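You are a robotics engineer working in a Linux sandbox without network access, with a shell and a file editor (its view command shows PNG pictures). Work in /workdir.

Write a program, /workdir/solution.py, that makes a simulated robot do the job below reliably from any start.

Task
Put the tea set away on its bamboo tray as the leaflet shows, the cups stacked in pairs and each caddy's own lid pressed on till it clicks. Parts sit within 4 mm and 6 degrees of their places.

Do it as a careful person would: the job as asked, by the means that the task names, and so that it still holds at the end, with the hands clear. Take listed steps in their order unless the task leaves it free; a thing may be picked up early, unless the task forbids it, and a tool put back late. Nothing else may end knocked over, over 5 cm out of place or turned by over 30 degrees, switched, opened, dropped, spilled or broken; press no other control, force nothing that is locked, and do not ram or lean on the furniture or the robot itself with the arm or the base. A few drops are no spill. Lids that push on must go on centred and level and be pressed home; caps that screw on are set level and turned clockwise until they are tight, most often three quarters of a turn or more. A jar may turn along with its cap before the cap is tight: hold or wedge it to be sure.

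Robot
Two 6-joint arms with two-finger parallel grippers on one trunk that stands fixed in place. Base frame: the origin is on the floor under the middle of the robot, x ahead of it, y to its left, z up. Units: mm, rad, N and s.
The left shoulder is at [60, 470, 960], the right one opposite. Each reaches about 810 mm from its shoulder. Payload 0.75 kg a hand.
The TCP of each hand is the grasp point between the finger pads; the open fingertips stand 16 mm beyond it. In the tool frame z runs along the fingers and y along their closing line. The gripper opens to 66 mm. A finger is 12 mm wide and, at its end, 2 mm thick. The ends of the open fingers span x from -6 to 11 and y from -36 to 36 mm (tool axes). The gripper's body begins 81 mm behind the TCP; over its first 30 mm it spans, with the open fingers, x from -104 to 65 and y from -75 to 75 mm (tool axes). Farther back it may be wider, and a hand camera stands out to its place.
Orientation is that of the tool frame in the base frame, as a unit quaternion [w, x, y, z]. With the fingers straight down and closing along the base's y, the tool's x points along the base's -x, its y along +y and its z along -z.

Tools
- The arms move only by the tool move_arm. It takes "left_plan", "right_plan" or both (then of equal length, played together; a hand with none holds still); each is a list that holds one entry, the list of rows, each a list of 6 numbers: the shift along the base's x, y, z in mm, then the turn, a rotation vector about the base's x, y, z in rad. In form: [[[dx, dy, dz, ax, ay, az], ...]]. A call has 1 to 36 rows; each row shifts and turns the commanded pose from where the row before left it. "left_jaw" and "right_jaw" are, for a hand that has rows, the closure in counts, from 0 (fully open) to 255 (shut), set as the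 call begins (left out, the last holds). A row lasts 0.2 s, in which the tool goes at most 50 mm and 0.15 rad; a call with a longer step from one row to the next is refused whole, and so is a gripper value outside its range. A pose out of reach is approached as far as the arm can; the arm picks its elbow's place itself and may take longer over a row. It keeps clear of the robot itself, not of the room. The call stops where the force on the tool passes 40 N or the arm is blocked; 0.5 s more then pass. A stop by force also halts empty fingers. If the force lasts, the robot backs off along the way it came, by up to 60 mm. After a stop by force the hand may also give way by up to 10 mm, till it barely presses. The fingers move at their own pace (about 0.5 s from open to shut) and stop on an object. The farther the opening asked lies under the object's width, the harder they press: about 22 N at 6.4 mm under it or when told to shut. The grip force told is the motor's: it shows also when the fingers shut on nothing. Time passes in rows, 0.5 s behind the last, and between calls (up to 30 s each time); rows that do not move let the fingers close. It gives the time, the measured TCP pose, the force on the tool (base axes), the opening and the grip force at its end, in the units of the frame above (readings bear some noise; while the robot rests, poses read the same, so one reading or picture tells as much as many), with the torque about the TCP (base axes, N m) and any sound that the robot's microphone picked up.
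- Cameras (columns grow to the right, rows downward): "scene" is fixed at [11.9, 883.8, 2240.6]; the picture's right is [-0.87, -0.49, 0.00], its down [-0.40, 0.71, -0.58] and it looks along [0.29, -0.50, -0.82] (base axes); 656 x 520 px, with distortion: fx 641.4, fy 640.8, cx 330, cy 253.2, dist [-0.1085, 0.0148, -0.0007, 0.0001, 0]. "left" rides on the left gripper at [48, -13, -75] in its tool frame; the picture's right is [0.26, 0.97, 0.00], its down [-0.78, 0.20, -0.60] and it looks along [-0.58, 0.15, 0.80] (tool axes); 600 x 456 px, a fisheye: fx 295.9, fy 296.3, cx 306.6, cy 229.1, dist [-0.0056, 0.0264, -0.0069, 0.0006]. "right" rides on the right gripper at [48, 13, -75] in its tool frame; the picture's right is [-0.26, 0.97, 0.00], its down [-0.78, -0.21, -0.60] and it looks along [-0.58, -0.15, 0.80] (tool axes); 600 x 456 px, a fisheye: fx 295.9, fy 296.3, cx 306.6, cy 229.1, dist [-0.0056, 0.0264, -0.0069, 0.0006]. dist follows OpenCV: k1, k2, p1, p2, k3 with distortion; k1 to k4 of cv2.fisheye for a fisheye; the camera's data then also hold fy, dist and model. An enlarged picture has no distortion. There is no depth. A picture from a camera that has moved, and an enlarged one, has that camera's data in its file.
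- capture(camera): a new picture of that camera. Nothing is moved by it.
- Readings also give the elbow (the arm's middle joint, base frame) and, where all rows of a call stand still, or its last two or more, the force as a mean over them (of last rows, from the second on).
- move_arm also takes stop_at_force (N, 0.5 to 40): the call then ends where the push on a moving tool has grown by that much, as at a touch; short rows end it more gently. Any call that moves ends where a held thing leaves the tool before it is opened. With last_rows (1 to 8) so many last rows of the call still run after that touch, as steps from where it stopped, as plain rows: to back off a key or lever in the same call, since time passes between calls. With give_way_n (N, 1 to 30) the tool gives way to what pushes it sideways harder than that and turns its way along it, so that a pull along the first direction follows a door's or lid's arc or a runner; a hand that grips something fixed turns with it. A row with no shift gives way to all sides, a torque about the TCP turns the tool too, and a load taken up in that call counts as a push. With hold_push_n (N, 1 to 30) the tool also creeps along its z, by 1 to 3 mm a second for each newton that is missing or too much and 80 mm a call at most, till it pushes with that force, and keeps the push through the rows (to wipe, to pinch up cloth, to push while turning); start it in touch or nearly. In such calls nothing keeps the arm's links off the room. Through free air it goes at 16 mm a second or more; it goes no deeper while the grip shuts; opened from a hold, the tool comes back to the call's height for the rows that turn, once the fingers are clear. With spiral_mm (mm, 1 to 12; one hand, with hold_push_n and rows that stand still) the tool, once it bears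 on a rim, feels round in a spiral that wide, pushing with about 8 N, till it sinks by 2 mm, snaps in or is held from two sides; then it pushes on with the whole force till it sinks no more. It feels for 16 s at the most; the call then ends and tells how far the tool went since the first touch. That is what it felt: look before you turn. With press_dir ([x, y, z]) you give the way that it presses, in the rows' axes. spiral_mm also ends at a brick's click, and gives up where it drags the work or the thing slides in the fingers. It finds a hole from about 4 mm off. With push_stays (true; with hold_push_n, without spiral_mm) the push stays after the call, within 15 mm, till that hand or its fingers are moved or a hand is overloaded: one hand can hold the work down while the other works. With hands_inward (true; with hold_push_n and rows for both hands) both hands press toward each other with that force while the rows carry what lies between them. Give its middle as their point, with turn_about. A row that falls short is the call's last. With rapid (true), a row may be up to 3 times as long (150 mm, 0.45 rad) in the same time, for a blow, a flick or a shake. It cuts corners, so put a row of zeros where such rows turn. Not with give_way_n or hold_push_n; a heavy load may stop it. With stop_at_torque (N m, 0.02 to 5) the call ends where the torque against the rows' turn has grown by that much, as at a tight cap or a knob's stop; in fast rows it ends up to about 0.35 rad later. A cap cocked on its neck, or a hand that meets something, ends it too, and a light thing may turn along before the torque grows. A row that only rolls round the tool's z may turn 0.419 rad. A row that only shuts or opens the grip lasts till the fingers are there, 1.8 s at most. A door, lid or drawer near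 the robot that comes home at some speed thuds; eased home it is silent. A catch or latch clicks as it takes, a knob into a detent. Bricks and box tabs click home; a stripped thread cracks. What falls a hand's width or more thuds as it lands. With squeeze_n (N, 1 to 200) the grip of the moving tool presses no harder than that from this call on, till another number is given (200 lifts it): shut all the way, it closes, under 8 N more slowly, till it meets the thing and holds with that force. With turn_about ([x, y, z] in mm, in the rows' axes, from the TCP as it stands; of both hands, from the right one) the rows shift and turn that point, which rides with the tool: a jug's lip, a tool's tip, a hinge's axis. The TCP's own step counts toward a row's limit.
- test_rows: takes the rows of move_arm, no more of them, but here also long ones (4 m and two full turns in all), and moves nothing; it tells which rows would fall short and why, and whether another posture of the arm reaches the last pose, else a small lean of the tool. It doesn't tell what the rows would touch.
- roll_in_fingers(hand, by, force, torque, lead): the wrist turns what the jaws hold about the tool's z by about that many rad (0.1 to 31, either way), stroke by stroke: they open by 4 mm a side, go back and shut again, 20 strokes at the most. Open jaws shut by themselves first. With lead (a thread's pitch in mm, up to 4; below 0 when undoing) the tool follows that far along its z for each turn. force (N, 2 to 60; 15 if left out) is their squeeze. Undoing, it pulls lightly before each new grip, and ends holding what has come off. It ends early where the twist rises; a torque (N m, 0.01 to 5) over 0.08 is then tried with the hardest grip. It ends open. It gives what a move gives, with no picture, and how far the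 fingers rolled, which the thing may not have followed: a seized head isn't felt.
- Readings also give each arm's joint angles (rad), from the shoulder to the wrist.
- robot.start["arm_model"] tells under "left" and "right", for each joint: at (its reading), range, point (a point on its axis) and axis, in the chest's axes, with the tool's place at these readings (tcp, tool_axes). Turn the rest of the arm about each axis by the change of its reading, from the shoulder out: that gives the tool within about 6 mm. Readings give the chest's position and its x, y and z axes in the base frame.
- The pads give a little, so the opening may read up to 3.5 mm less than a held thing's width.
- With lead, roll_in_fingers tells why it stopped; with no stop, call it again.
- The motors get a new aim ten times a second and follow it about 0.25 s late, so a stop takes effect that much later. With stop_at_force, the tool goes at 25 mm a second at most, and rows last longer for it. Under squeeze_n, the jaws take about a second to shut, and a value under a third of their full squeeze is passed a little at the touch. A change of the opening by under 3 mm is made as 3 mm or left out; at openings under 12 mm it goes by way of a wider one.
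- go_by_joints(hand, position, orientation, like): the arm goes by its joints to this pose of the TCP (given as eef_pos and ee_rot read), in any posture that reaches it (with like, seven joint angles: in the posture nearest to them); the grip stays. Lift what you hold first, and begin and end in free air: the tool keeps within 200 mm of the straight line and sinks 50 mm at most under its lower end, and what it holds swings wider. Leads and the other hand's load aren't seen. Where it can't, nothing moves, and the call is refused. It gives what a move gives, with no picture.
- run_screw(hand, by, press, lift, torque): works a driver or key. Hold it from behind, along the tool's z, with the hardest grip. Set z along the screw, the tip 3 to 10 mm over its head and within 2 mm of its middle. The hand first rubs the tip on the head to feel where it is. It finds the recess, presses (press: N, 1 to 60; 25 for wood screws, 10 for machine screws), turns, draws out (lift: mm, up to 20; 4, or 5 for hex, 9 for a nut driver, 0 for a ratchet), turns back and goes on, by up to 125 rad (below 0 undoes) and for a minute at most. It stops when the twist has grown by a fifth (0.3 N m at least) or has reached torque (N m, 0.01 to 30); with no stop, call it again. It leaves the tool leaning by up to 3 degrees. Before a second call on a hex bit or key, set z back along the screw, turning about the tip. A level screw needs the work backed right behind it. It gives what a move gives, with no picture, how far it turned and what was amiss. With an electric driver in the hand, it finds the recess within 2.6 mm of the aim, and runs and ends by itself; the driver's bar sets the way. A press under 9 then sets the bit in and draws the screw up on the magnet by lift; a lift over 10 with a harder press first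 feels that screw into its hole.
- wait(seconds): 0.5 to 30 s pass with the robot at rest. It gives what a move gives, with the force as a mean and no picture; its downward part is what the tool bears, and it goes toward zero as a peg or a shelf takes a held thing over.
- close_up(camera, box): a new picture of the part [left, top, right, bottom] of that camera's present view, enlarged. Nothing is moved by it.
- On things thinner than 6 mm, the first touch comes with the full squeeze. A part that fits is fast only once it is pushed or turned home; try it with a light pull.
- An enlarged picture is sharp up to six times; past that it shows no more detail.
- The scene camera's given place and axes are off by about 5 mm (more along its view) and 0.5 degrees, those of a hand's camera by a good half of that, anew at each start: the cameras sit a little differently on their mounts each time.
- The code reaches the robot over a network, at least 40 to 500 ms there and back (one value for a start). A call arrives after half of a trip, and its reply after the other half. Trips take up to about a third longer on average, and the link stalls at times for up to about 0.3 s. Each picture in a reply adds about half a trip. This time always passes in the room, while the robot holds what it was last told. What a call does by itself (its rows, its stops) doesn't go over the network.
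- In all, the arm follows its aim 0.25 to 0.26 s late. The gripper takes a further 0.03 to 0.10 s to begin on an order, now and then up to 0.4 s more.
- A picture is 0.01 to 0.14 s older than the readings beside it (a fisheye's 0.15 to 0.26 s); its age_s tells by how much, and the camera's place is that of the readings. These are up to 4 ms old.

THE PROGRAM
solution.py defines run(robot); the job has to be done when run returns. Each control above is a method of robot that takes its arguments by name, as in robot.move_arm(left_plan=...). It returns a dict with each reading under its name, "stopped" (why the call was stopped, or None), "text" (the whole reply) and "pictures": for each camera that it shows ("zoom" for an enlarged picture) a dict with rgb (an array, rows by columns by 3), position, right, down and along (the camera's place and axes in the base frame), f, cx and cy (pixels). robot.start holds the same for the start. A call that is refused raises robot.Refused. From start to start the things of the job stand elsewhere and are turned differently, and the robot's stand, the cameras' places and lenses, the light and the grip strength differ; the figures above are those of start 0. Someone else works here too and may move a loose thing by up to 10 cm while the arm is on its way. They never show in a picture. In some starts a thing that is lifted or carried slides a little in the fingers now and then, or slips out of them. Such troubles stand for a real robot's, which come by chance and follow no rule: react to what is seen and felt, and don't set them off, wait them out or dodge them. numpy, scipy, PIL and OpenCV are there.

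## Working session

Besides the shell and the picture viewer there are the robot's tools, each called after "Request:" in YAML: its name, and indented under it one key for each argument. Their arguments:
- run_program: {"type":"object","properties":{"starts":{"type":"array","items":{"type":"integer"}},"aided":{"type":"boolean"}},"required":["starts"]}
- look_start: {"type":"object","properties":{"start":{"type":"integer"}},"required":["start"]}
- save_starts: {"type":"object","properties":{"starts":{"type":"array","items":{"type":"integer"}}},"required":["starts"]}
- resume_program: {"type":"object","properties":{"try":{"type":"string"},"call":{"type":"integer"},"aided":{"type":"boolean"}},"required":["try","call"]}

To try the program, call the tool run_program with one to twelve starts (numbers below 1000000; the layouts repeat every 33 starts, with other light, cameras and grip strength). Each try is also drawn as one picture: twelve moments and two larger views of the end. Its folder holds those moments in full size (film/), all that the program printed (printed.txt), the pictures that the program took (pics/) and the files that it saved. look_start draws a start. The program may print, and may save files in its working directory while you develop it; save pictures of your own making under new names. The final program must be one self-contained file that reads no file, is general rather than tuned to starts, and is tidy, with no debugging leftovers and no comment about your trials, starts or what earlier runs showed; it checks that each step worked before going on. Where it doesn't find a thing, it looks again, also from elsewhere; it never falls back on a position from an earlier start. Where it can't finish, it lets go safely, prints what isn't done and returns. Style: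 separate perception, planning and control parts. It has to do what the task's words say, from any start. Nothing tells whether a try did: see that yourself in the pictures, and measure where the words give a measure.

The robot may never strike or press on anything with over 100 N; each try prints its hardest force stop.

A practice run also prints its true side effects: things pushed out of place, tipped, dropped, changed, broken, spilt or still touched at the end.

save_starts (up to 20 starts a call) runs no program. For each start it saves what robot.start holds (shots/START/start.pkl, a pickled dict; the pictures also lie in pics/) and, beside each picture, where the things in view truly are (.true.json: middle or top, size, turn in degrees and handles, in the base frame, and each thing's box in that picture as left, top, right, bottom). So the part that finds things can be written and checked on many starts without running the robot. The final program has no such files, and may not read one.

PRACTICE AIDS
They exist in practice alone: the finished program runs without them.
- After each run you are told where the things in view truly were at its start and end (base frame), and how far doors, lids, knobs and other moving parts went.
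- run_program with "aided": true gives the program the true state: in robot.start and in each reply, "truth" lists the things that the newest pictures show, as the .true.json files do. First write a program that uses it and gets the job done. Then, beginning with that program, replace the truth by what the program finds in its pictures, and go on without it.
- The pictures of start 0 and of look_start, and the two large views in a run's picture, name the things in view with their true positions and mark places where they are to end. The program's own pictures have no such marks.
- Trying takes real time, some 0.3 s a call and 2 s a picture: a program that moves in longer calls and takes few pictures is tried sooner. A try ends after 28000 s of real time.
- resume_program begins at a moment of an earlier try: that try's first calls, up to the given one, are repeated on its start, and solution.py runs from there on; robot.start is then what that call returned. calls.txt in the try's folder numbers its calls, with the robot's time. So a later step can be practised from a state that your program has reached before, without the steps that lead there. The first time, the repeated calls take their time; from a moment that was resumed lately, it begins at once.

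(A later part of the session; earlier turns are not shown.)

```bash
cd /workdir && cat src/20_vision.py src/40_control.py
```

```text
# -------------------------------------------------------------- perception

def sample(image, pixels):
    """Bilinear samples at an array of pixel positions."""
    flat = pixels.reshape(-1, 2).astype(np.float32)
    padded = np.vstack([flat, np.zeros((1024 - len(flat) % 1024, 2), np.float32)]).reshape(-1, 1024, 2)
    values = cv2.remap(image, padded, None, cv2.INTER_LINEAR, borderMode=cv2.BORDER_REPLICATE)
    return values.reshape(-1, *image.shape[2:])[:len(flat)].reshape(*pixels.shape[:-1], *image.shape[2:])


def balance(rgb):
    """The gains that set a picture's brightness and colour cast so that the cloth has the colour CLOTH."""
    colours = cv2.GaussianBlur(np.float32(rgb), (0, 0), 1.5)[::4, ::4].reshape(-1, 3)
    red, green, blue = colours.T
    cloth = (green > 45) & (green > 1.1 * red) & (green > 1.08 * blue) & (green < 1.6 * red)
    return np.float32(CLOTH / np.median(colours[cloth], axis=0) if cloth.sum() > 300 else 1)


class Picture:
    """A picture of a hand's fisheye camera, with the arm's joints and the grip's opening when it was taken."""

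    def __init__(self, data, model, q, opening):
        self.rgb, self.gains = data["rgb"], balance(data["rgb"])
        self.size = np.array(self.rgb.shape[1::-1])
        self.focal = np.array([data["f"], data["fy"]])
        self.centre = np.array([data["cx"], data["cy"]])
        self.distortion = [*data["dist"][::-1], 1]
        self.model, self.q, self.opening = model, q, opening
        self.place()

    def place(self, pose=None):
        """Puts the camera at a pose, or else where the arm's model has it."""
        self.pose = self.model.camera(self.q) if pose is None else pose
        self.eye = self.pose[:3, 3]
        self.tool = self.pose @ inverse(self.model.mount)
        self.fingers = finger_bodies(self.tool, self.opening)

    @functools.lru_cache(maxsize=8)
    def blurred(self, sigma):
        return cv2.GaussianBlur(self.rgb * self.gains, (0, 0), sigma)

    def _radius(self, angle):
        return angle * np.polyval(self.distortion, angle ** 2)

    def project(self, points):
        local = (points - self.eye) @ self.pose[:3, :3]
        off_axis = np.maximum(np.hypot(local[..., 0], local[..., 1]), 1e-9)
        scale = self._radius(np.minimum(np.arctan2(off_axis, local[..., 2]), 1.6)) / off_axis
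        return local[..., :2] * scale[..., None] * self.focal + self.centre

    def rays(self, pixels):
        plane = (pixels - self.centre) / self.focal
        angles = np.linspace(0, 1.4, 700)
        angle = np.interp(np.linalg.norm(plane, axis=-1), self._radius(angles), angles)[..., None]
        return np.concatenate([unit(plane) * np.sin(angle), np.cos(angle)], -1) @ self.pose[:3, :3].T

    def shows(self, pixels):
        u, v = pixels[..., 0], pixels[..., 1]
        return ((u > 4) & (u < self.size[0] - 5) & (v > 4) & (v < 0.88 * self.size[1])
                & (np.hypot(u - self.centre[0], v - self.centre[1]) < 1.04 * self.focal[0]))

    def gradient(self, points):
        """How the pixels of points change with their position: points by 2 by 3."""
        return np.stack([(self.project(points + d) - self.project(points - d)) / 0.1 for d in np.eye(3) * 0.05], -1)

    def pixels_per_mm(self, point):
        return self.focal[0] / np.linalg.norm(point - self.eye)

    def look_at(self, points, behind=(), sigma=0.7):
        """The colours at points, and whether they are in view past the fingers and the bodies given."""
        coarse = np.mgrid[:self.size[1]:4, :self.size[0]:4][::-1].transpose(1, 2, 0)
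        owner = trace([*self.fingers, *behind], self.eye, self.rays(coarse).reshape(-1, 3))[1]
        covered = cv2.dilate(np.float32(owner >= 0).reshape(coarse.shape[:2]), np.ones((3, 3)))
        pixels = self.project(points)
        return sample(self.blurred(sigma), pixels), self.shows(pixels) & (sample(covered, pixels / 4) < 0.3)


def trace(bodies, eye, rays):
    """Depth, body index, face and colour that the rays meet; the cloth has the index -1."""
    depth, owner, face = np.full(len(rays), np.inf), np.full(len(rays), -1), np.zeros(len(rays), int)
    colour = np.tile(np.array(CLOTH, float), (len(rays), 1))
    for index, body in enumerate(bodies):
        half = body.shape.height / 2
        middle = apply(body.pose, UP * half) - eye
        near = np.flatnonzero(middle @ middle - (rays @ middle) ** 2 < (body.shape.reach + 1) ** 2 + half ** 2)
        for number, (solid, pose) in enumerate(body.shape.solids if len(near) else ()):
            pose = body.pose @ pose
            d, f, c = solid.trace(apply(inverse(pose), eye), rays[near] @ pose[:3, :3])
            closer = d < depth[near]
            hit = near[closer]
            depth[hit], owner[hit], face[hit], colour[hit] = d[closer], index, f[closer] + 100 * number, c[closer]
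    return depth, owner, face, colour


@dataclass
class Edges:
    """Points on edges that should show, with the edges' directions and the colour step across each."""
    points: np.ndarray
    tangents: np.ndarray
    contrast: np.ndarray

    def __len__(self):
        return len(self.points)

    def __getitem__(self, which):
        return Edges(self.points[which], self.tangents[which], self.contrast[which])

    def moved(self, motion):
        return Edges(apply(motion, self.points), self.tangents @ motion[:3, :3].T, self.contrast)

    def in_picture(self, picture):
        """Their pixels and normals."""
        pixels = picture.project(self.points)
        along = unit(picture.project(self.points + 0.05 * self.tangents) - pixels)
        return pixels, along[:, ::-1] * [1, -1]

    def response(self, steps):
        """Colour steps (points by any by 3) measured against the expected ones, in grey levels."""
        signed = np.einsum("n...c,nc->n...", steps, unit(np.nan_to_num(self.contrast)))
        shiny = np.isnan(self.contrast[:, 0])
        signed[shiny] = np.linalg.norm(steps[shiny], axis=-1) - 5
        return signed

    def strength(self):
        """The response at which an edge counts as clearly there."""
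        return np.clip(0.25 * np.nan_to_num(np.linalg.norm(self.contrast, axis=1), nan=90), 9, 25)


def joined(many):
    return Edges(*(np.vstack([getattr(edges, name) for edges in many]) for name in ("points", "tangents", "contrast")))


def body_edges(picture, body, others, spacing):
    """The edges of a body that the picture should show past the fingers and the others, so many pixels apart."""
    step = max(0.8, spacing / picture.pixels_per_mm(body.position))
    found = []
    for solid, pose in body.shape.solids:
        points, tangents = solid.curves(apply(inverse(body.pose @ pose), picture.eye), step)
        found.append(Edges(points, tangents, np.zeros_like(points)).moved(body.pose @ pose))
    edges = joined(found)
    edges = edges[picture.shows(picture.project(edges.points))]
    if not len(edges):
        return edges
    pixels, normals = edges.in_picture(picture)
    offsets = np.array([-2.5, -0.15, 0.15, 2.5])[:, None, None]
    rays = picture.rays(pixels + offsets * normals).reshape(-1, 3)
    traced = trace([body, *picture.fingers, *others], picture.eye, rays)
    depth, owner, face, colour = (t.reshape(4, len(edges), *t.shape[1:]) for t in traced)
    distance = np.linalg.norm(edges.points - picture.eye, axis=1)
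    on_body = ((owner[1:3] == 0) & (np.abs(depth[1:3] - distance) < 4)).any(0)
    edges.contrast = colour[2] - colour[1]
    sideways = abs(body.pose[2, 2]) < 0.8     # the faces' colours hold only where the light falls along the axis
    outline = (owner[1] != owner[2]) | (np.abs(np.diff(np.minimum(depth[1:3], 1e4), axis=0)[0]) > 4)
    faint = ((owner[1] == owner[2]) & (face[1] == face[2])) | (np.linalg.norm(edges.contrast, axis=1) < 20)
    faint &= ~(sideways & outline)
    on_finger = (owner == 1) | (owner == 2)
    edges.contrast[on_finger[1:3].any(0) | body.shape.glossy & (owner[1:3] >= 0).all(0) | sideways] = np.nan
    edges = edges[on_body & ~faint & ~(on_finger & (depth < distance)).any(0)]
    if body.shape.lip:
        own = edges.moved(inverse(body.pose))
        points = body.shape.drawn_out(own.points)
        tangents = unit(body.shape.drawn_out(own.points + 0.05 * own.tangents) - points)
        edges = Edges(points, tangents, own.contrast).moved(body.pose)
    return edges


def visible_edges(picture, bodies, others, spacing=4.0):
    return joined([body_edges(picture, body, [b for b in [*bodies, *others] if b is not body], spacing)
                   for body in bodies])


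def edge_scores(picture, edges, pixels, normals, sigma):
    """Per edge point and trial, how well an edge shows there: -1 to 1. Pixels are points by trials by 2."""
    image, across = picture.blurred(sigma), 1.2 * max(sigma, 1.0) * normals[:, None]
    response = edges.response(sample(image, pixels + across) - sample(image, pixels - across))
    return np.tanh(response / (edges.strength()[:, None] * max(1.0, sigma ** 0.5))) * picture.shows(pixels)


def pose_gradient(picture, points, origin):
    """How the pixels of points change with a step of the pose that carries them: points by 2 by 6."""
    shift = picture.gradient(points)
    return np.concatenate([shift, np.cross((points - origin)[:, None], shift)], -1)


def search(picture, edges, origin, covariance, trials=1200):
    """A few different pose steps about origin that lay the edges well on the picture's, from coarse to fine."""
    random = np.random.default_rng(1)
    edges = edges[random.permutation(len(edges))[:160]]
    pixels, normals = edges.in_picture(picture)
    root = np.linalg.cholesky(covariance + 1e-12 * np.eye(6))
    motion = pose_gradient(picture, edges.points, origin) @ root
    gains, modes = np.linalg.eigh(np.einsum("nia,nib->ab", motion, motion) / len(motion))
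    gains = np.sqrt(np.maximum(gains, 1e-12))
    best, width = np.zeros((1, 6)), np.ones(6)
    for sigma in (5.0, 3.0, 1.8, 1.0):
        if sigma > 1.0 and sigma > 0.4 * gains.max():
            continue
        steps = best[random.integers(len(best), size=trials)] + (random.normal(size=(trials, 6)) * width) @ modes.T
        steps[:len(best)] = best
        moved = pixels[:, None] + (motion @ steps.T).transpose(0, 2, 1)
        score = edge_scores(picture, edges, moved, normals, sigma).mean(0) - 0.004 * (steps ** 2).sum(1)
        best = []
        for _ in range(12):
            best.append(steps[score.argmax()])
            score[np.linalg.norm((steps - best[-1]) @ modes * gains, axis=1) < 0.9 * sigma] -= 2
        best, width = np.array(best), np.minimum(0.7 * sigma / gains, 0.6)
    return best[:4] @ root.T


def nearest_edges(picture, edges, pixels, normals, window):
    """For each point the offset along its normal to the likeliest edge, and how clear that is (0 to 1)."""
    offsets = np.arange(-window - 1.5, window + 1.51, 0.5)
    colours = sample(picture.blurred(0.7), pixels[:, None] + offsets[:, None] * normals[:, None])
    response, offsets = edges.response(colours[:, 4:] - colours[:, :-4]), offsets[2:-2]
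    left, middle, right = response[:, :-2], response[:, 1:-1], response[:, 2:]
    clear = np.where((middle >= left) & (middle > right), np.maximum(middle, 0) / edges.strength()[:, None], 0)
    pick = (np.sqrt(clear) * np.exp(-0.7 * (offsets[1:-1] / window) ** 2)).argmax(1)
    row = np.arange(len(pick))
    left, middle, right, clear = left[row, pick], middle[row, pick], right[row, pick], clear[row, pick]
    fine = 0.25 * (left - right) / np.minimum(left - 2 * middle + right, -1e-6)
    return offsets[1:-1][pick] + np.clip(fine, -0.25, 0.25), np.clip(2 * clear - 0.7, 0, 1)


@dataclass
class Fit:
    """A pose as a picture has it."""
    pose: np.ndarray
    covariance: np.ndarray
    support: float = 0.0    # the share of the expected edge points that were found
    count: int = 0          # how many were expected


EDGE_NOISE = 1.2


def refine(picture, outline, pose, prior, belief, windows):
    """Draws an outline, given in its own frame, onto the nearest edges within ever narrower windows."""
    for window in windows:
        edges = outline.moved(pose)
        pixels, normals = edges.in_picture(picture)
        miss, clear = nearest_edges(picture, edges, pixels, normals, window)
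        rows = np.einsum("ni,nij->nj", normals, pose_gradient(picture, edges.points, pose[:3, 3]))
        step, pull = np.zeros(6), belief @ difference(prior, pose)
        for scale in np.array([0.6, 0.4, 0.3, 0.3]) * window:
            trust = clear / (1 + ((miss - rows @ step) / scale) ** 2) ** 2 / EDGE_NOISE ** 2
            information = belief + (rows.T * trust) @ rows
            step = np.linalg.solve(information, pull + rows.T @ (trust * miss))
        pose = nudged(pose, step)
    return Fit(pose, np.linalg.inv(information), np.mean((np.abs(miss - rows @ step) < 1.1) * clear), len(edges))


def fit_pose(picture, bodies, others, covariance, wide=True):
    """Fits the pose of the first body to the picture's edges; the rest of the bodies move along with it."""
    prior, belief = bodies[0].pose, np.linalg.inv(covariance + spread(0.01, 0.001))

    def worth(fit):
        step = difference(fit.pose, prior)
        return fit.support - 0.003 * step @ belief @ step

    fit = Fit(prior, covariance)
    for windows in ((4, 3, 2), (3, 2, 2)) if wide else ((4, 3), (2, 2)):
        moved = [body.moved(fit.pose @ inverse(prior)) for body in bodies]
        edges, starts = visible_edges(picture, moved, others), [fit.pose]
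        if len(edges) < 12:
            return Fit(prior, covariance)
        if wide and not fit.count:
            starts += [nudged(prior, step) for step in search(picture, edges, prior[:3, 3], covariance)]
        outline = edges.moved(inverse(fit.pose))
        fit = max((refine(picture, outline, start, prior, belief, windows) for start in starts), key=worth)
    return fit
# ----------------------------------------------------------------- control

FRICTION = np.array([3, 15, 5, 3, 2.5, 3]) * 1e-3     # by how much a moving joint trails its command
EAGER = np.array([6, 10, 1, 1, 1, 1])                 # how fast that is made up for when the joint turns back
STIFFNESS = np.array([43, 265, 227, 78, 37, 10]) * 1e3
PARKED = np.array([1.0, -0.7, 2.2, 0, 1.6, 0])
MOST_ROWS = 36


class Stopped(Exception):
    """A move ended early or was refused."""


def told_tool(reply, hand):
    return make_pose(reply[hand + "_eef_pos"], Rotation.from_quat(np.roll(reply[hand + "_ee_rot"], -1)).as_matrix())


def told_camera(data):
    return make_pose(data["position"], rotation(rotation_vector(np.c_[data["right"], data["down"], data["along"]])))


class Arm:
    """Moves one arm by its readings. Poses are true ones, as far as its model knows."""

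    def __init__(self, robot, hand):
        self.robot, self.hand = robot, hand
        self.model = ArmModel(hand, inverse(told_tool(robot.start, hand)) @ told_camera(robot.start["pictures"][hand]))
        self.load, self.heard = None, ""      # the part that it holds, with its pose in the tool frame
        self.read(robot.start)
        self.forget_command()

    def read(self, reply):
        self.reply, self.q = reply, joints_for(self.hand, told_tool(reply, self.hand))
        self.opening = reply[self.hand + "_grip_width"]
        self.heard += reply.get("heard") or ""

    @property
    def tool(self):
        return self.model.tool(self.q)

    @property
    def held(self):
        """The load as it stands in the room."""
        return self.load.moved(self.tool)

    def tool_for(self, pose):
        """The tool pose that holds the load at this pose."""
        return pose @ inverse(self.load.pose)

    @property
    def pull(self):
        """How far each joint's command seems to lie beyond it, apart from droop."""
        return self.command + droop(self.hand, self.q) - self.q

    def forget_command(self):
        """The robot does not tell the pose that it is commanded to; this is a first guess at it."""
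        self.command, self.slack, self.doubt = self.q - droop(self.hand, self.q), np.zeros(6), spread(5, 0.015)

    def learn_command(self, before):
        """Corrects the guess at the command after a free move: the joints that moved trail by their friction."""
        moved = (self.q - before) * np.sign(self.slack) > 0.004
        length = np.linalg.norm(tool_at(self.hand, self.q)[:3, 3] - tool_at(self.hand, before)[:3, 3])
        self.doubt = self.doubt + spread(0.25, 0.0015) * (1 + length / 30)
        joints = np.linalg.inv(joint_motions(self.hand, self.command, tool_at(self.hand, self.command)[:3, 3]))
        noise = np.diag(np.where(moved, 0.002, 0.001 + 0.6 * FRICTION) ** 2) + joints @ spread(0.3, 0.002) @ joints.T
        gain = self.doubt @ joints.T @ np.linalg.inv(joints @ self.doubt @ joints.T + noise)
        step = gain @ (self.slack - self.pull)
        self.command = joints_for(self.hand, nudged(tool_at(self.hand, self.command), step))
        self.doubt = self.doubt - gain @ joints @ self.doubt
        self.slack = np.where(moved, self.slack, (self.slack + np.clip(self.pull, -FRICTION, FRICTION)) / 2)

    def look(self):
        reply = self.robot.capture(camera=self.hand)
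        data, self.heard = reply["pictures"][self.hand], self.heard + (reply.get("heard") or "")
        self.q = joints_for(self.hand, told_camera(data) @ inverse(self.model.told_mount))
        return Picture(data, self.model, self.q, self.opening)

    def send(self, commands, opening=None, **options):
        """Plays joint commands, one a row or more where the step is long."""
        poses, rows = [tool_at(self.hand, q) for q in [self.command, *commands]], []
        for before, after in zip(poses, poses[1:]):
            step = difference(after, before)
            pieces = int(max(np.linalg.norm(step[:3]) / 48, np.linalg.norm(step[3:]) / 0.145)) + 1
            rows += [(step / pieces).tolist()] * pieces
        if opening is not None:
            options[self.hand + "_jaw"] = int(np.clip(round(255 * (1 - opening / WIDEST)), 0, 255))
        for first in range(0, len(rows), MOST_ROWS):
            try:
                self.read(self.robot.move_arm(**{self.hand + "_plan": [rows[first:first + MOST_ROWS]]}, **options))
            except self.robot.Refused as refusal:
                self.forget_command()
                raise Stopped(str(refusal)) from refusal
            if self.reply["stopped"]:
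                self.forget_command()
                self.command = self.q
                raise Stopped(self.reply["stopped"])
        self.command = commands[-1]

    def follow(self, path, free=True, **options):
        """Takes the joints along a path, making up for droop and friction."""
        commands, start = [], self.q
        for last, q in zip([start, *path], path):
            self.slack = np.clip(self.slack + EAGER * (q - last), -FRICTION, FRICTION)
            commands.append(q - droop(self.hand, q) + self.slack)
        self.send(commands, **options)
        if np.linalg.norm(difference(self.model.tool(path[-1]), self.tool)[:3]) > 35:
            raise Stopped(f"the {self.hand} hand fell short of its aim")
        if free:
            self.learn_command(start)

    def move(self, stops, pace=35.0, **options):
        """Glides from pose to pose at no more than pace mm a row."""
        path, start = [], self.tool
        for stop in stops:
            turn = np.abs(self.model.joints(stop) - self.model.joints(start)).max()
            length = max(np.linalg.norm(stop[:3, 3] - start[:3, 3]), 300 * turn * (pace > 15))
            if length > 1 or stop is stops[-1]:
                path += list(self.model.joints(glide(self.hand, start, stop, int(1.6 * length / pace) + 1)))
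                start = stop
        self.follow(path, **options)

    def settle(self, goal, held=np.eye(4), aside=0.6, height=2.0):
        """Trims the joints till a frame on the tool is at the goal; the shoulder turns back only if it must."""
        for attempt in range(8):
            allowed = np.array([aside, aside, height, 0.02, 0.02, 0.02]) * (1 + attempt / 8)
            now = self.tool @ held
            miss = difference(goal, now) / allowed
            if max(np.hypot(*miss[:2]), *np.abs(miss[2:])) < 1:
                return
            motions = joint_motions(self.hand, self.q + self.model.offsets, now[:3, 3]) / allowed[:, None]
            for shoulder in (1e-5, 0.05):
                ease = np.diag(np.array([0.05, shoulder, 0.02, 0.02, 0.02, 0.02]) ** -2.0)
                step = np.linalg.solve(motions.T @ motions + ease, motions.T @ miss)
                if np.abs(miss - motions @ step).max() < 0.6:
                    break
            self.follow([self.q + step])

    def bear_down(self, force, point, rest):
        """Pushes straight down with about this force at a point, by commanding the soft joints past their rest."""
        torques = -force * joint_motions(self.hand, rest + self.model.offsets, point)[2]
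        self.slack = FRICTION * np.tanh(torques / 800)
        command = rest - droop(self.hand, rest) + torques / STIFFNESS + self.slack
        self.send([self.command + (command - self.command) * part for part in (1 / 3, 2 / 3, 1, 1)])

    def relax(self):
        self.bear_down(0, np.zeros(3), self.q)

    def rise(self, height, **options):
        self.move([drawn_in(self.model, lifted(self.tool, height), 0)], 12, **options)

    def set_opening(self, opening):
        self.send([self.command] * 4, opening)

    def grip(self, body):
        """Shuts the fingers on a body, which centres it between them."""
        self.load = body.moved(inverse(self.tool))
        self.load.pose[1, 3] -= (self.load.position + self.load.pose[:3, 2] * body.shape.grip[0])[1]
        self.set_opening(0)

    def holds(self):
        """Whether the fingers stand as far apart as the load is wide."""
        return abs(self.opening - self.load.shape.grip[1] + 1.5) < 4

    def parked_pose(self):
        return self.model.tool(PARKED * [-1 if self.hand == "left" else 1, 1, 1, 1, 1, 1])
```

```bash
cd /workdir && cat dev/rp.py; echo ------; cat dev/t91.py; echo ------; cat dev/t92.py; echo -----; cat dev/ed.py; echo ----; cat dev/lib.py
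```

```text
# offline replay of the first survey of a clean run (pictures only)
exec(open('/workdir/dev/lib.py').read())
def replay(run,n=28):
    fs=sorted(glob.glob('/workdir/runs/%s/pics/*.png'%run)); fs=[f for f in fs if '/000_' not in f]
    S=pickle.load(open('/workdir/shots/0/start.pkl','rb'))
    job=Job.__new__(Job); job.models={h:ArmModel(h,inverse(told_tool(S,h))@told_camera(S['pictures'][h])) for h in HANDS}
    job.calibration=Calibration(job.models); job.world=World(); job.doubted=set()
    def pic(f,opening=66):
        d=loadpic(f); h='left' if 'left' in f[-9:] else 'right'
        p=Picture(d,job.models[h],joints_for(h,told_camera(d)@inverse(job.models[h].told_mount)),opening); p.number=int(f.split('/')[-1][:3]); return p
    P=[]
    for f in fs[:n]:
        P.append(pic(f)); job.sight_tray(P[-1])
    for p in P: p.place()
    job.world.tray=job.world.first_tray=job.calibration.tray
    return job,P,pic,fs
def gauge(job,s):
    B=TB(truth(s)); G=job.world.tray@inverse([b for b in B if b.shape is TRAY][0].pose)
    return [b.at(G@b.pose) for b in B]
------
exec(open('/workdir/dev/rp.py').read())
job,P,pic,fs=replay('032_start7033'); w=job.world
T=gauge(job,7033)
w.loose=find_parts(P,list(PARTS),w.on_tray()); w.first_clutter=w.clutter=Clutter(P,w.bodies())
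for n in ('pot','pitcher','infuser'): w.seated[n]=w.seat(n); del w.loose[n]
before=list(w.loose.values())
num=lambda f:int(f.split('/')[-1][:3])
Q=[pic(f) for f in fs if 196<=num(f)<=235]; X=[pic(f) for f in fs if num(f)>235]
al=align_on_tray(Q,w); review_seats(al,w); print(list(w.seated))
pickle.dump((job.models,w,before,T,[(p.number,p.pose) for p in Q]),open('/tmp/s7033.pkl','wb')) if 0 else None
_ex=examine
def examine(p,b,o):
    r=_ex(p,b,o); t=min(T,key=lambda t:np.linalg.norm(t.position-r[0].position))
    if b.shape in CADDY.values(): print('   ',[n for n in PARTS if PARTS[n] is b.shape][0],r[0].position,'%.2f'%r[1],'|',t.name,np.linalg.norm(t.position-r[0].position).round(1),[q.number for q in best_pictures(p,b,o,3)])
    return r
w.loose=find_parts(Q,[n for n in PARTS if n not in w.seated],w.on_tray())
for n,b in w.loose.items(): print(n,b.position,min(np.linalg.norm(o.position-b.position) for o in before if o.shape is b.shape).round(1))
print('missing',w.missing())
w.clutter=Clutter(Q,w.bodies())
def identify(place,pictures):
    print('identify',place,w.missing())
    pictures+=X[:6]; del X[:6]
    for shape in dict.fromkeys(PARTS[n] for n in w.missing()):
        b,e,s=find_stray(pictures,shape,place,w.bodies()); print('  ->',middle_of(b),b.pose[:3,2],e,s, 'on tray',apply(inverse(w.tray),middle_of(b)))
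        if e>70: w.enter(b)
job.identify=identify
job.find_strays(Q,before)
------
exec(open('/workdir/dev/rp.py').read())
job,P,pic,fs=replay('032_start7033'); w=job.world
T=gauge(job,7033)
w.loose=find_parts(P,list(PARTS),w.on_tray()); w.first_clutter=w.clutter=Clutter(P,w.bodies())
for n in ('pot','pitcher','infuser'): w.seated[n]=w.seat(n); del w.loose[n]
before=list(w.loose.values())
num=lambda f:int(f.split('/')[-1][:3])
Q=[pic(f) for f in fs if 196<=num(f)<=235]; X=[pic(f) for f in fs if num(f)>235]
al=align_on_tray(Q,w)
g=[b for b in T if b.shape is CADDY['green']][0]
for p in Q:
    px=p.project(g.position+20*UP)
    if p.shows(px): print(p.number,px,'worth %.2f'%(p.pixels_per_mm(g.position)*unit(p.eye-g.position)[2]),'share %.2f'%body_pixels(p,g,w.on_tray())[2], 'near',np.linalg.norm(g.position[:2]-p.eye[:2])/(p.eye[2]-802))
grid=Grid(*WORKSPACE,2.5); v=rim_votes(Q,grid,CADDY['green'].rim)*(Obstacles(w.on_tray()).clearance(grid.at(TABLE_Z+5))>14)
for xy in peaks(v,grid,9): print(xy,v[grid.index(xy)].round(3))
known=[b for b in before if b.shape is not g.shape]+w.on_tray()
print('odd',odd_places(Q,known,w.first_clutter))
ims=[put(overlay(p,[g],scale=1),str(p.number)) for p in [Q[-1],Q[-5],Q[8],Q[9],X[0],X[3],X[6],X[9]]]
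sheet([cv2.resize(i,None,fx=.75,fy=.75,interpolation=cv2.INTER_AREA) for i in ims],4)
w.loose={b.name:b for b in before if b.shape is not g.shape}
for place in odd_places(Q,known,w.first_clutter)+[apply(w.tray@w.seat('green caddy'),31*UP),middle_of(g)]:
    b,e,s=find_stray(Q+X,g.shape,place,w.bodies()); print(place,'->',middle_of(b),b.pose[:3,2],round(e),round(s,2), 'on tray',apply(inverse(w.tray),middle_of(b)))
-----
def edit(p,*pairs):
    s=open(p).read()
    for a,b in pairs:
        assert s.count(a)==1,(p,a,s.count(a))
        s=s.replace(a,b)
    open(p,'w').write(s)
def between(p,a,b):
    s=open(p).read(); i=s.index(a); return s[i:s.index(b,i)] if b else s[i:]
----
import glob,pickle,json,sys,time
for _f in sorted(glob.glob('/workdir/src/*.py')):
    exec(compile(open(_f).read(),_f,'exec'),globals())
def note(*a): pass
np.set_printoptions(precision=2,suppress=True,linewidth=170)
SH={'bamboo tea tray':TRAY,'small clay pot':POT,'steel infuser':INFUSER,'clay pot lid':POT_LID,'small pitcher':PITCHER,'tasting cup':CUP,'green caddy':CADDY['green'],'red caddy':CADDY['red'],'green caddy lid':CADDY_LID['green'],'red caddy lid':CADDY_LID['red']}
def truth(s):
    out={}
    for c in ['scene','left','right']:
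        for t in json.load(open(f'/workdir/shots/{s%33}/pics/000_{c}.true.json'))['things']:
            out[(t['name'],tuple(t['centre']))]=t
    return list(out.values())
def tbodies(T):
    out=[]
    for t in T:
        if t['name'] in SH:
            p=upright(*t['centre'][:2],t['foot_top_z'][0],t['yaw']*DEG)
            out.append(Body(SH[t['name']],p,t['name']))
    return out
def overlay(pic,bodies,others=(),scale=2,crop=None,gamma=0.75,spacing=4.0,dots=True):
    im=np.clip(((pic.rgb*pic.gains)[:,:,::-1]/255.)**gamma*280,0,255).astype('uint8')
    im=cv2.resize(im,None,fx=scale,fy=scale,interpolation=cv2.INTER_CUBIC)
    e=visible_edges(pic,bodies,others,spacing) if bodies else []
    if len(e):
        px,n=e.in_picture(pic)
        m,c=nearest_edges(pic,e,px,n,2)
        for p,mm,cc in zip(px,m,c) if dots else ():
            q=np.round((p+0.5)*scale-0.5).astype(int); k=2 if scale>1 else 1
            im[max(q[1],0):q[1]+k,max(q[0],0):q[0]+k]=(0,255,255) if abs(mm)<1.1 and cc>0.5 else (255,0,255)
    if crop:
        a=px if len(e) else np.array([[0,0],[600,456]]); c=(a.min(0)+a.max(0))/2*scale; w=max((a.max(0)-a.min(0)).max()*scale*1.2,50)
        M=np.array([[crop/w,0,crop/2-c[0]*crop/w],[0,crop/w,crop/2-c[1]*crop/w]])
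        im=cv2.warpAffine(im,M,(crop,crop),flags=cv2.INTER_LINEAR)
    return im
def told_mount(r,h,p=None):
    p=p or r['pictures'][h]
    return inverse(tool_pose(r,h))@make_pose(p['position'],Rotation.from_matrix(np.c_[p['right'],p['down'],p['along']]).as_matrix())
def sheet(ims,n,path='/workdir/view/a.png'):
    ims=list(ims)
    while len(ims)%n: ims.append(ims[0]*0)
    cv2.imwrite(path,np.vstack([np.hstack(ims[i:i+n]) for i in range(0,len(ims),n)]))
def loadpic(f):
    d=json.load(open(f[:-4]+'.json')); d['rgb']=cv2.imread(f)[:,:,::-1].copy(); return d
def put(im,t,y=14): cv2.putText(im,t,(3,y),0,0.45,(0,0,0),3);cv2.putText(im,t,(3,y),0,0.45,(255,255,255),1); return im
def tool_pose(r,h):
    q=r[h+'_ee_rot']; return make_pose(r[h+'_eef_pos'],Rotation.from_quat([*q[1:],q[0]]).as_matrix())
def TB(T):
    B=tbodies(T)
    for b in B:
        if b.shape is PITCHER: b.pose=b.pose@upright(0,0,0,np.pi)
        if b.shape is POT: b.pose=b.pose@make_pose((-1.0,0,0))
    return B
def load_survey(f):
    S=pickle.load(open(f,'rb')); M={}
    for h,(m,v) in S['models'].items(): M[h]=ArmModel(h,m); M[h].set(v)
    P=[Picture(d,M[h],q,o) for h,q,o,d in S['pics']]
    B=TB(S['truth']); G=S['tray']@inverse([b for b in B if b.shape is TRAY][0].pose)
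    S['gauge']=G
    return S,M,P,[b.at(G@b.pose) for b in B]
class Log:
    def __init__(s,d):
        d=glob.glob('/workdir/runs/'+d+'/log.pkl')[0]; s.__dict__.update(pickle.load(open(d,'rb'))); s.dir=d[:-8]
    def get(s,v):
        if isinstance(v,tuple) and v and v[0]=='pic':
            d=dict(s.raw[v[1]]); d['rgb']=cv2.imdecode(d['rgb'],1); m=ArmModel(v[2],s.mounts[v[2]]); m.set(v[5]); p=Picture(d,m,v[3],v[4]); p.truth=d['truth']; p.number=v[1]; return p
        if isinstance(v,tuple) and v and v[0]=='body': return Body(PARTS.get(v[3],TRAY),v[2],v[1])
        if isinstance(v,list): return [s.get(x) for x in v]
        return v
    def __getitem__(s,i): return s.get(s.log[i][2])
    def tags(s,*t): return [i for i,e in enumerate(s.log) if e[0] in t]
    def show(s,idx,n=4,crop=320,**k):
        ims=[]
        for i in idx:
            v=s[i]; ims.append(put(overlay(v[0],v[1],v[2],crop=crop,**k),'%d %s %.2f'%(i,s.log[i][0],v[3]['support'])))
        sheet(ims,n)
COL=[(200,0,0),(0,140,0),(0,0,220),(0,0,0),(180,0,180),(0,160,200)]
def plot(x,ys,title='',lim=None,w=1400,h=200,lines=True):
    im=np.full((h,w,3),255,'uint8'); ys=np.array(ys,float).reshape(len(x),-1); lo,hi=lim or (np.nanmin(ys),np.nanmax(ys))
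    X=((np.array(x)-np.min(x))/(np.ptp(x)+1e-9)*(w-50)+45).astype(int); f=lambda y:np.clip((hi-y)/(hi-lo)*(h-20)+10,0,h-1).astype(int)
    for t in np.linspace(lo,hi,5): cv2.line(im,(45,int(f(t))),(w,int(f(t))),(220,220,220)); cv2.putText(im,'%.3g'%t,(0,int(f(t))+4),0,0.4,(0,0,0))
    for t in np.linspace(np.min(x),np.max(x),8): cv2.putText(im,'%.3g'%t,(int((t-np.min(x))/(np.ptp(x)+1e-9)*(w-70)+35),h-1),0,0.35,(90,90,90))
    for k in range(ys.shape[1]):
        P=np.c_[X,f(np.nan_to_num(ys[:,k]))]
        if lines: cv2.polylines(im,[P.astype('int32')],False,COL[k%6])
        for p in P: cv2.circle(im,tuple(map(int,p)),2,COL[k%6],-1)
    cv2.putText(im,title,(60,14),0,0.5,(0,0,0)); return im
```

```bash
cd /workdir && cat src/10_shapes.py | sed -n 150,303p; cat src/27_clutter.py src/28_obstacles.py
```

```text
def turned_shape(rows, extra=(), **more):
    solid = Turned(rows)
    return Shape([(solid, np.eye(4)), *extra], *solid.profile.max(0), **more)


CLAY, CLAY_TOP, CLAY_INSIDE = (68, 49, 38), (116, 80, 68), (34, 15, 10)
CHINA, CHINA_TOP, CHINA_INSIDE, COBALT = (104, 112, 102), (188, 193, 182), (105, 107, 99), (35, 50, 70)
BAMBOO, BAMBOO_SIDE, BAMBOO_FLOOR = (179, 142, 83), (72, 55, 26), (140, 105, 58)
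LACQUER = {"green": ((26, 55, 32), (45, 96, 63)), "red": ((80, 29, 19), (150, 47, 41))}
LIP_WIDTH = 0.31

HANDLE = [(-26, 41.3), (-42.3, 41.3), (-46.8, 38.7), (-48.7, 32.5), (-46.8, 26.3), (-42.3, 23.7), (-28, 23.7)]
SPOUT = [(28, 27), (41.8, 36), (46.6, 46)]
POT = turned_shape(
    [(0, 0, CLAY_TOP), (27, 0, CLAY), (29.1, 2.5, CLAY), (29.1, 35, CLAY), (27.1, 41, CLAY), (24.4, 45, CLAY),
     (24.4, 50, CLAY_TOP), (21.2, 50, CLAY_INSIDE), (21.2, 4, CLAY_INSIDE), (0, 4, None)],
    tube(HANDLE, 2.9, CLAY, CLAY) + tube(SPOUT, 3.9, CLAY, CLAY_TOP),
    rim=(50, 21.2, 24.4), grip=(23, 58, 66), reach=53, directed=True,
    posts=[(0, 29, 42), (0, 25, 50), (-34, 5, 45), (-41, 5, 45), (-48, 5, 43), (33, 6, 38), (40, 5, 46), (46, 5, 52)])
PITCHER = turned_shape(
    [(0, 0, CHINA_TOP), (24.5, 0, CHINA), (27, 3, CHINA), (27, 48, CHINA), (26, 55, CHINA), (27.2, 62, CHINA_TOP),
     (24, 62, CHINA_INSIDE), (23.4, 4, CHINA_INSIDE), (0, 4, None)],
    rim=(62, 24, 27.2), grip=(36, 54, 66), posts=[(0, 27, 62), (24, 9, 62)], reach=33, lip=5, directed=True)
INFUSER = turned_shape(
    [(0, 0, SHINY), (17, 0, SHINY), (20.2, 4, SHINY), (20.2, 31.3, SHINY), (24, 31.3, SHINY), (24, 39, SHINY),
     (17.4, 39, SHINY), (17.4, 2.5, SHINY), (0, 2.5, None)],
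    rim=(39, 17.4, 24), grip=(31.5, 48, 62))
POT_LID = turned_shape(
    [(0, 0, CLAY_TOP), (16.2, 0, CLAY), (16.2, 7, CLAY_TOP), (24, 7, CLAY), (24, 9.5, CLAY_TOP), (5, 13, CLAY),
     (5, 16, CLAY), (8, 17, CLAY), (8, 25, CLAY), (7, 26, CLAY), (0, 26, None)],
    rim=(9, 24), grip=(14.5, 16, 34), posts=[(0, 24, 11), (0, 8, 26)])
CUP = turned_shape(
    [(0, 0, CHINA_TOP), (17.5, 0, CHINA_INSIDE), (18.8, 2, CHINA_INSIDE), (18.8, 8, CHINA_TOP), (23, 9, CHINA),
     (23, 24.8, COBALT), (23, 27.8, CHINA), (23, 32, CHINA_TOP), (20, 32, CHINA_INSIDE), (20, 10, CHINA_INSIDE),
     (0, 4, None)],
    rim=(32, 20, 23), grip=(19, 46, 60))
CADDY = {name: turned_shape(
    [(0, 0, top), (21, 0, side), (22, 1, side), (22, 49.7, top), (18.5, 49.7, SHINY), (18.5, 61.8, SHINY),
     (17.4, 61.8, SHINY), (17.4, 2, SHINY), (0, 2, None)],
    rim=(62, 18), grip=(34, 44, 58), glossy=True) for name, (side, top) in LACQUER.items()}
CADDY_LID = {name: turned_shape(
    [(0, 13, top), (19.5, 13, side), (19.5, 0, top), (22.1, 0, side), (22.1, 14.7, np.mean([side, top], 0)),
     (21.1, 16.2, top), (0, 16.2, None)],
    rim=(15, 22), grip=(4, 44.6, 58), glossy=True) for name, (side, top) in LACQUER.items()}

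# Toppled, these two are better held elsewhere: the pot by its neck, clear of handle and spout, and its lid by the edge.
OTHER_GRIPS = {POT: [replace(POT, grip=(45.5, 48.8, 60))], POT_LID: [replace(POT_LID, grip=(5, 48, 62))]}
STRANGER = Shape([], 45, 70)    # stands for something unknown

TRAY_TOP, RECESS_FLOOR = 26.0, 10.0
PLAY = 1.5      # how far a seated part can be from the middle of its seat
RECESSES = {"pot": (-55.1, 38.1, 30.3), "pitcher": (65.1, 38, 28.3), "outer cup": (-90.9, -44.1, 24.3),
            "inner cup": (-27.9, -44.1, 24.3), "green caddy": (33.1, -44.1, 23.3), "red caddy": (93.3, -44.1, 23.3)}
FELT = {"green caddy": (40, 100, 66), "red caddy": (130, 40, 42)}


@dataclass
class Seat:
    """Where the leaflet puts a part: in its recess, or on another part."""
    shape: Shape
    base: str = None            # the part that it stands on
    rise: float = RECESS_FLOOR  # the height of its underside over that of the base or the tray
    depth: float = TRAY_TOP - RECESS_FLOOR  # how far it sinks in
    yaw: float = 0.0
    pressed: bool = False


STEPS = [{"pot": Seat(POT), "pitcher": Seat(PITCHER, yaw=np.pi)},
         {"infuser": Seat(INFUSER, "pot", 19.5, 30.5)},
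         {"pot lid": Seat(POT_LID, "infuser", 33.5, 6)},
         {f"{place} cup": Seat(CUP, depth=8) for place in ("outer", "inner")},
         {f"{place} top cup": Seat(CUP, f"{place} cup", 24, 8) for place in ("outer", "inner")},
         {f"{name} caddy": Seat(CADDY[name]) for name in LACQUER},
         {f"{name} lid": Seat(CADDY_LID[name], f"{name} caddy", 50, 12, pressed=True) for name in LACQUER}]
SEATS = {name: seat for step in STEPS for name, seat in step.items()}
PARTS = {name: seat.shape for name, seat in SEATS.items()}


def recess(name):
    x, y, r = RECESSES[name]
    return x, y, Turned([(0, RECESS_FLOOR, FELT.get(name, BAMBOO_FLOOR)), (r, RECESS_FLOOR, BAMBOO_SIDE),
                         (r, TRAY_TOP - 1, BAMBOO), (r + 1, TRAY_TOP, None)])


TRAY_HALF = np.array([127.15, 82.05])
TRAY = Shape([(Board(box_corners(*np.outer(TRAY_HALF, (-1, 1)), (0, TRAY_TOP)), BAMBOO, BAMBOO_SIDE,
                     [recess(name) for name in RECESSES]), np.eye(4))], 152, TRAY_TOP, posts=[], directed=True)

# Cross-sections of a finger: z in the tool frame, its span in x, and its span in y beyond half the opening.
FINGER_SECTIONS = [(16, -2.5, 8.5, 0, 1.5), (0, -8, 12.5, 1.3, 7.5), (-16, -13, 17, 3, 15),
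                   (-36, -20, 23, 4.5, 24), (-44, -23, 29, 5, 26), (-58, -26, 30, 6, 27), (-77, -18, 22, 8, 27)]
PINCH = np.array([3.0, 0.0, 10.0])      # the point between the fingertips, in the tool frame, that a part's axis meets
FINGERTIP = np.array([8.0, 0.0, 16.0])  # the corner of the shut fingers that touches first
DARK = (35, 35, 35)
FINGER = {side: Shape([(Block([(x, side * y, z) for z, x0, x1, y0, y1 in FINGER_SECTIONS
                               for x in (x0, x1) for y in (y0, y1)], DARK, DARK), np.eye(4))], 100, 0)
          for side in (1, -1)}


@dataclass(eq=False)
class Body:
    """A shape at a pose."""
    shape: Shape
    pose: np.ndarray
    name: str = ""

    @property
    def position(self):
        return self.pose[:3, 3]

    def at(self, pose):
        return Body(self.shape, pose, self.name)

    def moved(self, motion):
        return self.at(motion @ self.pose)


def top_of(body):
    """The height of the body's highest point, however it is tilted."""
    rising = body.pose[2, 2]
    return body.position[2] + max(rising, 0) * body.shape.height + np.sqrt(max(1 - rising ** 2, 0)) * body.shape.radius


def middle_of(body):
    return apply(body.pose, UP * body.shape.height / 2)


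def stands(body):
    """Whether the body stands upright on the table."""
    return tilt_of(body.pose) < 10 * DEG and body.position[2] < TABLE_Z + 8


def overhang(shape, axes):
    """How far a round part reaches below its origin when it has these axes, or each of an array of them."""
    rising, (radius, height) = axes[..., 2:, 2], shape.solids[0][0].profile.T
    return (np.sqrt(np.maximum(1 - rising ** 2, 0)) * radius - rising * height).max(-1, keepdims=True)


def resting(shape, spot, axes):
    """The pose with these axes, or an array of them, in which a part rests on a spot with its middle over it."""
    return make_pose(spot + UP * overhang(shape, axes) - axes[..., 2] * [1, 1, 0] * shape.height / 2, axes)


def out_of_table(body):
    """The part raised by as much as it seems to be sunk in the table."""
    sunk = TABLE_Z + overhang(body.shape, body.pose[:3, :3])[0] - body.position[2]
    return body.at(lifted(body.pose, max(sunk, 0)))


def finger_bodies(tool, opening):
    return [Body(FINGER[side], tool @ make_pose((0, side * opening / 2, 0)), "finger") for side in (1, -1)]


class Clutter:
    """Whatever else stands on the cloth, as heights: a place is free where a picture shows the cloth through it."""
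    LEVELS = np.arange(0, 161, 16)
    TALL = 300      # what no picture sees over is a leaflet, which leans away from the robot

    def __init__(self, pictures, known):
        self.grid = grid = Grid(*WORKSPACE, 6)
        points = np.stack([grid.at(TABLE_Z + level) for level in self.LEVELS])
        cloth, others = 0, []
        for picture in pictures:
            colours, seen = picture.look_at(points, known)
            seen &= np.linalg.norm(grid.xy - picture.eye[:2], axis=-1) < 2.5 * (picture.eye[2] - points[..., 2])
            cloth = cloth + (seen & is_cloth(colours))
            others.append(seen & ~is_cloth(colours))
        free, explained = cloth > 0.1 * np.sum(others, 0), Obstacles(known).clearance(points[0]) < 12
        self.inland = self.cloth_depth(free[0], explained)
        hiding = 0
        for picture, other in zip(pictures, others):
            rays = points[1:4] - picture.eye
            behind = picture.eye + rays * (TABLE_Z - picture.eye[2]) / rays[..., 2:]
            hiding = hiding + (other[1:4] & free[0][grid.index(behind)])
        solid = np.zeros_like(free)
        solid[0], solid[1:4] = np.any(others, 0)[0] & (self.inland > 15), hiding >= 2
        solid &= ~free & ~explained
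        begun = np.cumsum(ndimage.binary_opening(solid, np.ones((1, 2, 2))), 0) > 0
        ended = begun & free
        heights = begun[-1] * np.where(ended.any(0), self.LEVELS[ended.argmax(0)], self.TALL)
        heights = ndimage.grey_closing(heights, 4)
        nearest = ndimage.distance_transform_edt(self.inland <= 27, return_indices=True)[1]
        heights = np.maximum(heights, ndimage.grey_opening(heights[tuple(nearest)], 9))
        leaning = heights == self.TALL
        self.heights = np.where(leaning, np.minimum(self.TALL, 60 + 2.2 * grid.step * np.cumsum(leaning, 0)), heights)
        levels = np.arange(0, self.TALL + 60, grid.step)
        self.distance = ndimage.distance_transform_edt(levels >= self.heights[..., None]) * grid.step

    def cloth_depth(self, bare, explained):
        """How far each place lies inside the rectangle of the cloth."""
        labels, _ = ndimage.label(ndimage.binary_opening(bare | explained))
        table = labels == np.bincount(labels[bare & (labels > 0)]).argmax()
        corners = cv2.boxPoints(cv2.minAreaRect(np.float32(np.argwhere(table & bare)[:, ::-1])))
        covered = cv2.fillConvexPoly(np.zeros(bare.shape, np.uint8), np.int32(corners.round()), 1)
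        return ndimage.distance_transform_edt(np.pad(covered, 1))[1:-1, 1:-1] * self.grid.step

    def clearance(self, points):
        cells = (points - [*self.grid.low, TABLE_Z]) / self.grid.step
        return ndimage.map_coordinates(self.distance, np.moveaxis(cells, -1, 0), order=1, mode="nearest") - 7

    def in_plain_view(self, eye, points):
        """Whether the lines of sight through these points run clear of the clutter and end on the cloth."""
        toward = (eye - points) / (eye[2] - points[..., 2:])
        ends = points - toward * (points[..., 2:] - TABLE_Z)
        clear = [self.clearance(ends + height * toward) > 4 for height in (0, 15, 30, 50, 70, 100, 140)]
        return np.all(clear, 0) & (self.inland[self.grid.index(ends)] > 15)


def strange_area(picture, centre, radius, known, clutter):
    """How much of the table round the centre, in square mm, shows neither cloth nor anything known."""
    grid = Grid(centre[:2] - radius, centre[:2] + radius, 3)
    points = grid.at(TABLE_Z)
    colours, seen = picture.look_at(points, known, sigma=1.5)
    toward = (picture.eye - points) / (picture.eye[2] - TABLE_Z)
    for height in (0, 15, 30, 50, 70):
        seen &= Obstacles(known).clearance(points + height * toward) > 4
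    seen &= (np.linalg.norm(grid.xy - centre[:2], axis=-1) < radius) & clutter.in_plain_view(picture.eye, points)
    return ndimage.binary_opening(seen & ~is_cloth(colours), np.ones((3, 3))).sum() * grid.step ** 2
FAR = 100.0     # what is farther off than this does not matter


def posts_of(body):
    """Upright cylinders that hold the body, each as x, y, top and radius."""
    if tilt_of(body.pose) < 15 * DEG:
        return [(*apply(body.pose, (x, 0, top)), radius) for x, radius, top in body.shape.posts]
    return [(*apply(body.pose, UP * z)[:2], top_of(body), body.shape.reach) for z in (0, body.shape.height)]


class Obstacles:
    """Tells how far points are from some bodies and from a map of heights."""

    def __init__(self, bodies, clutter=None):
        self.clutter = clutter
        self.trays = [inverse(body.pose) for body in bodies if body.shape is TRAY]
        self.posts = [post for body in bodies for post in posts_of(body)]

    def clearance(self, points):
        """The distance to the nearest obstacle, not counting the table; negative inside."""
        def beyond(aside, above):
            return np.hypot(np.maximum(aside, 0), np.maximum(above, 0)) + np.minimum(np.maximum(aside, above), 0)

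        x, y, z = points.reshape(-1, 3).T.copy()
        gaps = np.full(len(z), FAR) if self.clutter is None else np.minimum(self.clutter.clearance(points), FAR).ravel()
        for post_x, post_y, top, radius in self.posts:
            around = radius + FAR
            near = np.flatnonzero((np.abs(x - post_x) < around) & (np.abs(y - post_y) < around) & (z < top + FAR))
            aside = np.hypot(x[near] - post_x, y[near] - post_y) - radius
            gaps[near] = np.minimum(gaps[near], beyond(aside, z[near] - top))
        for to_tray in self.trays:
            near = np.flatnonzero(z < TABLE_Z + TRAY_TOP + FAR)
            own = apply(to_tray, np.c_[x[near], y[near], z[near]])
            aside = (np.abs(own[:, :2]) - TRAY_HALF).max(-1)
            gaps[near] = np.minimum(gaps[near], beyond(aside, own[:, 2] - TRAY_TOP))
        return gaps.reshape(points.shape[:-1])
```

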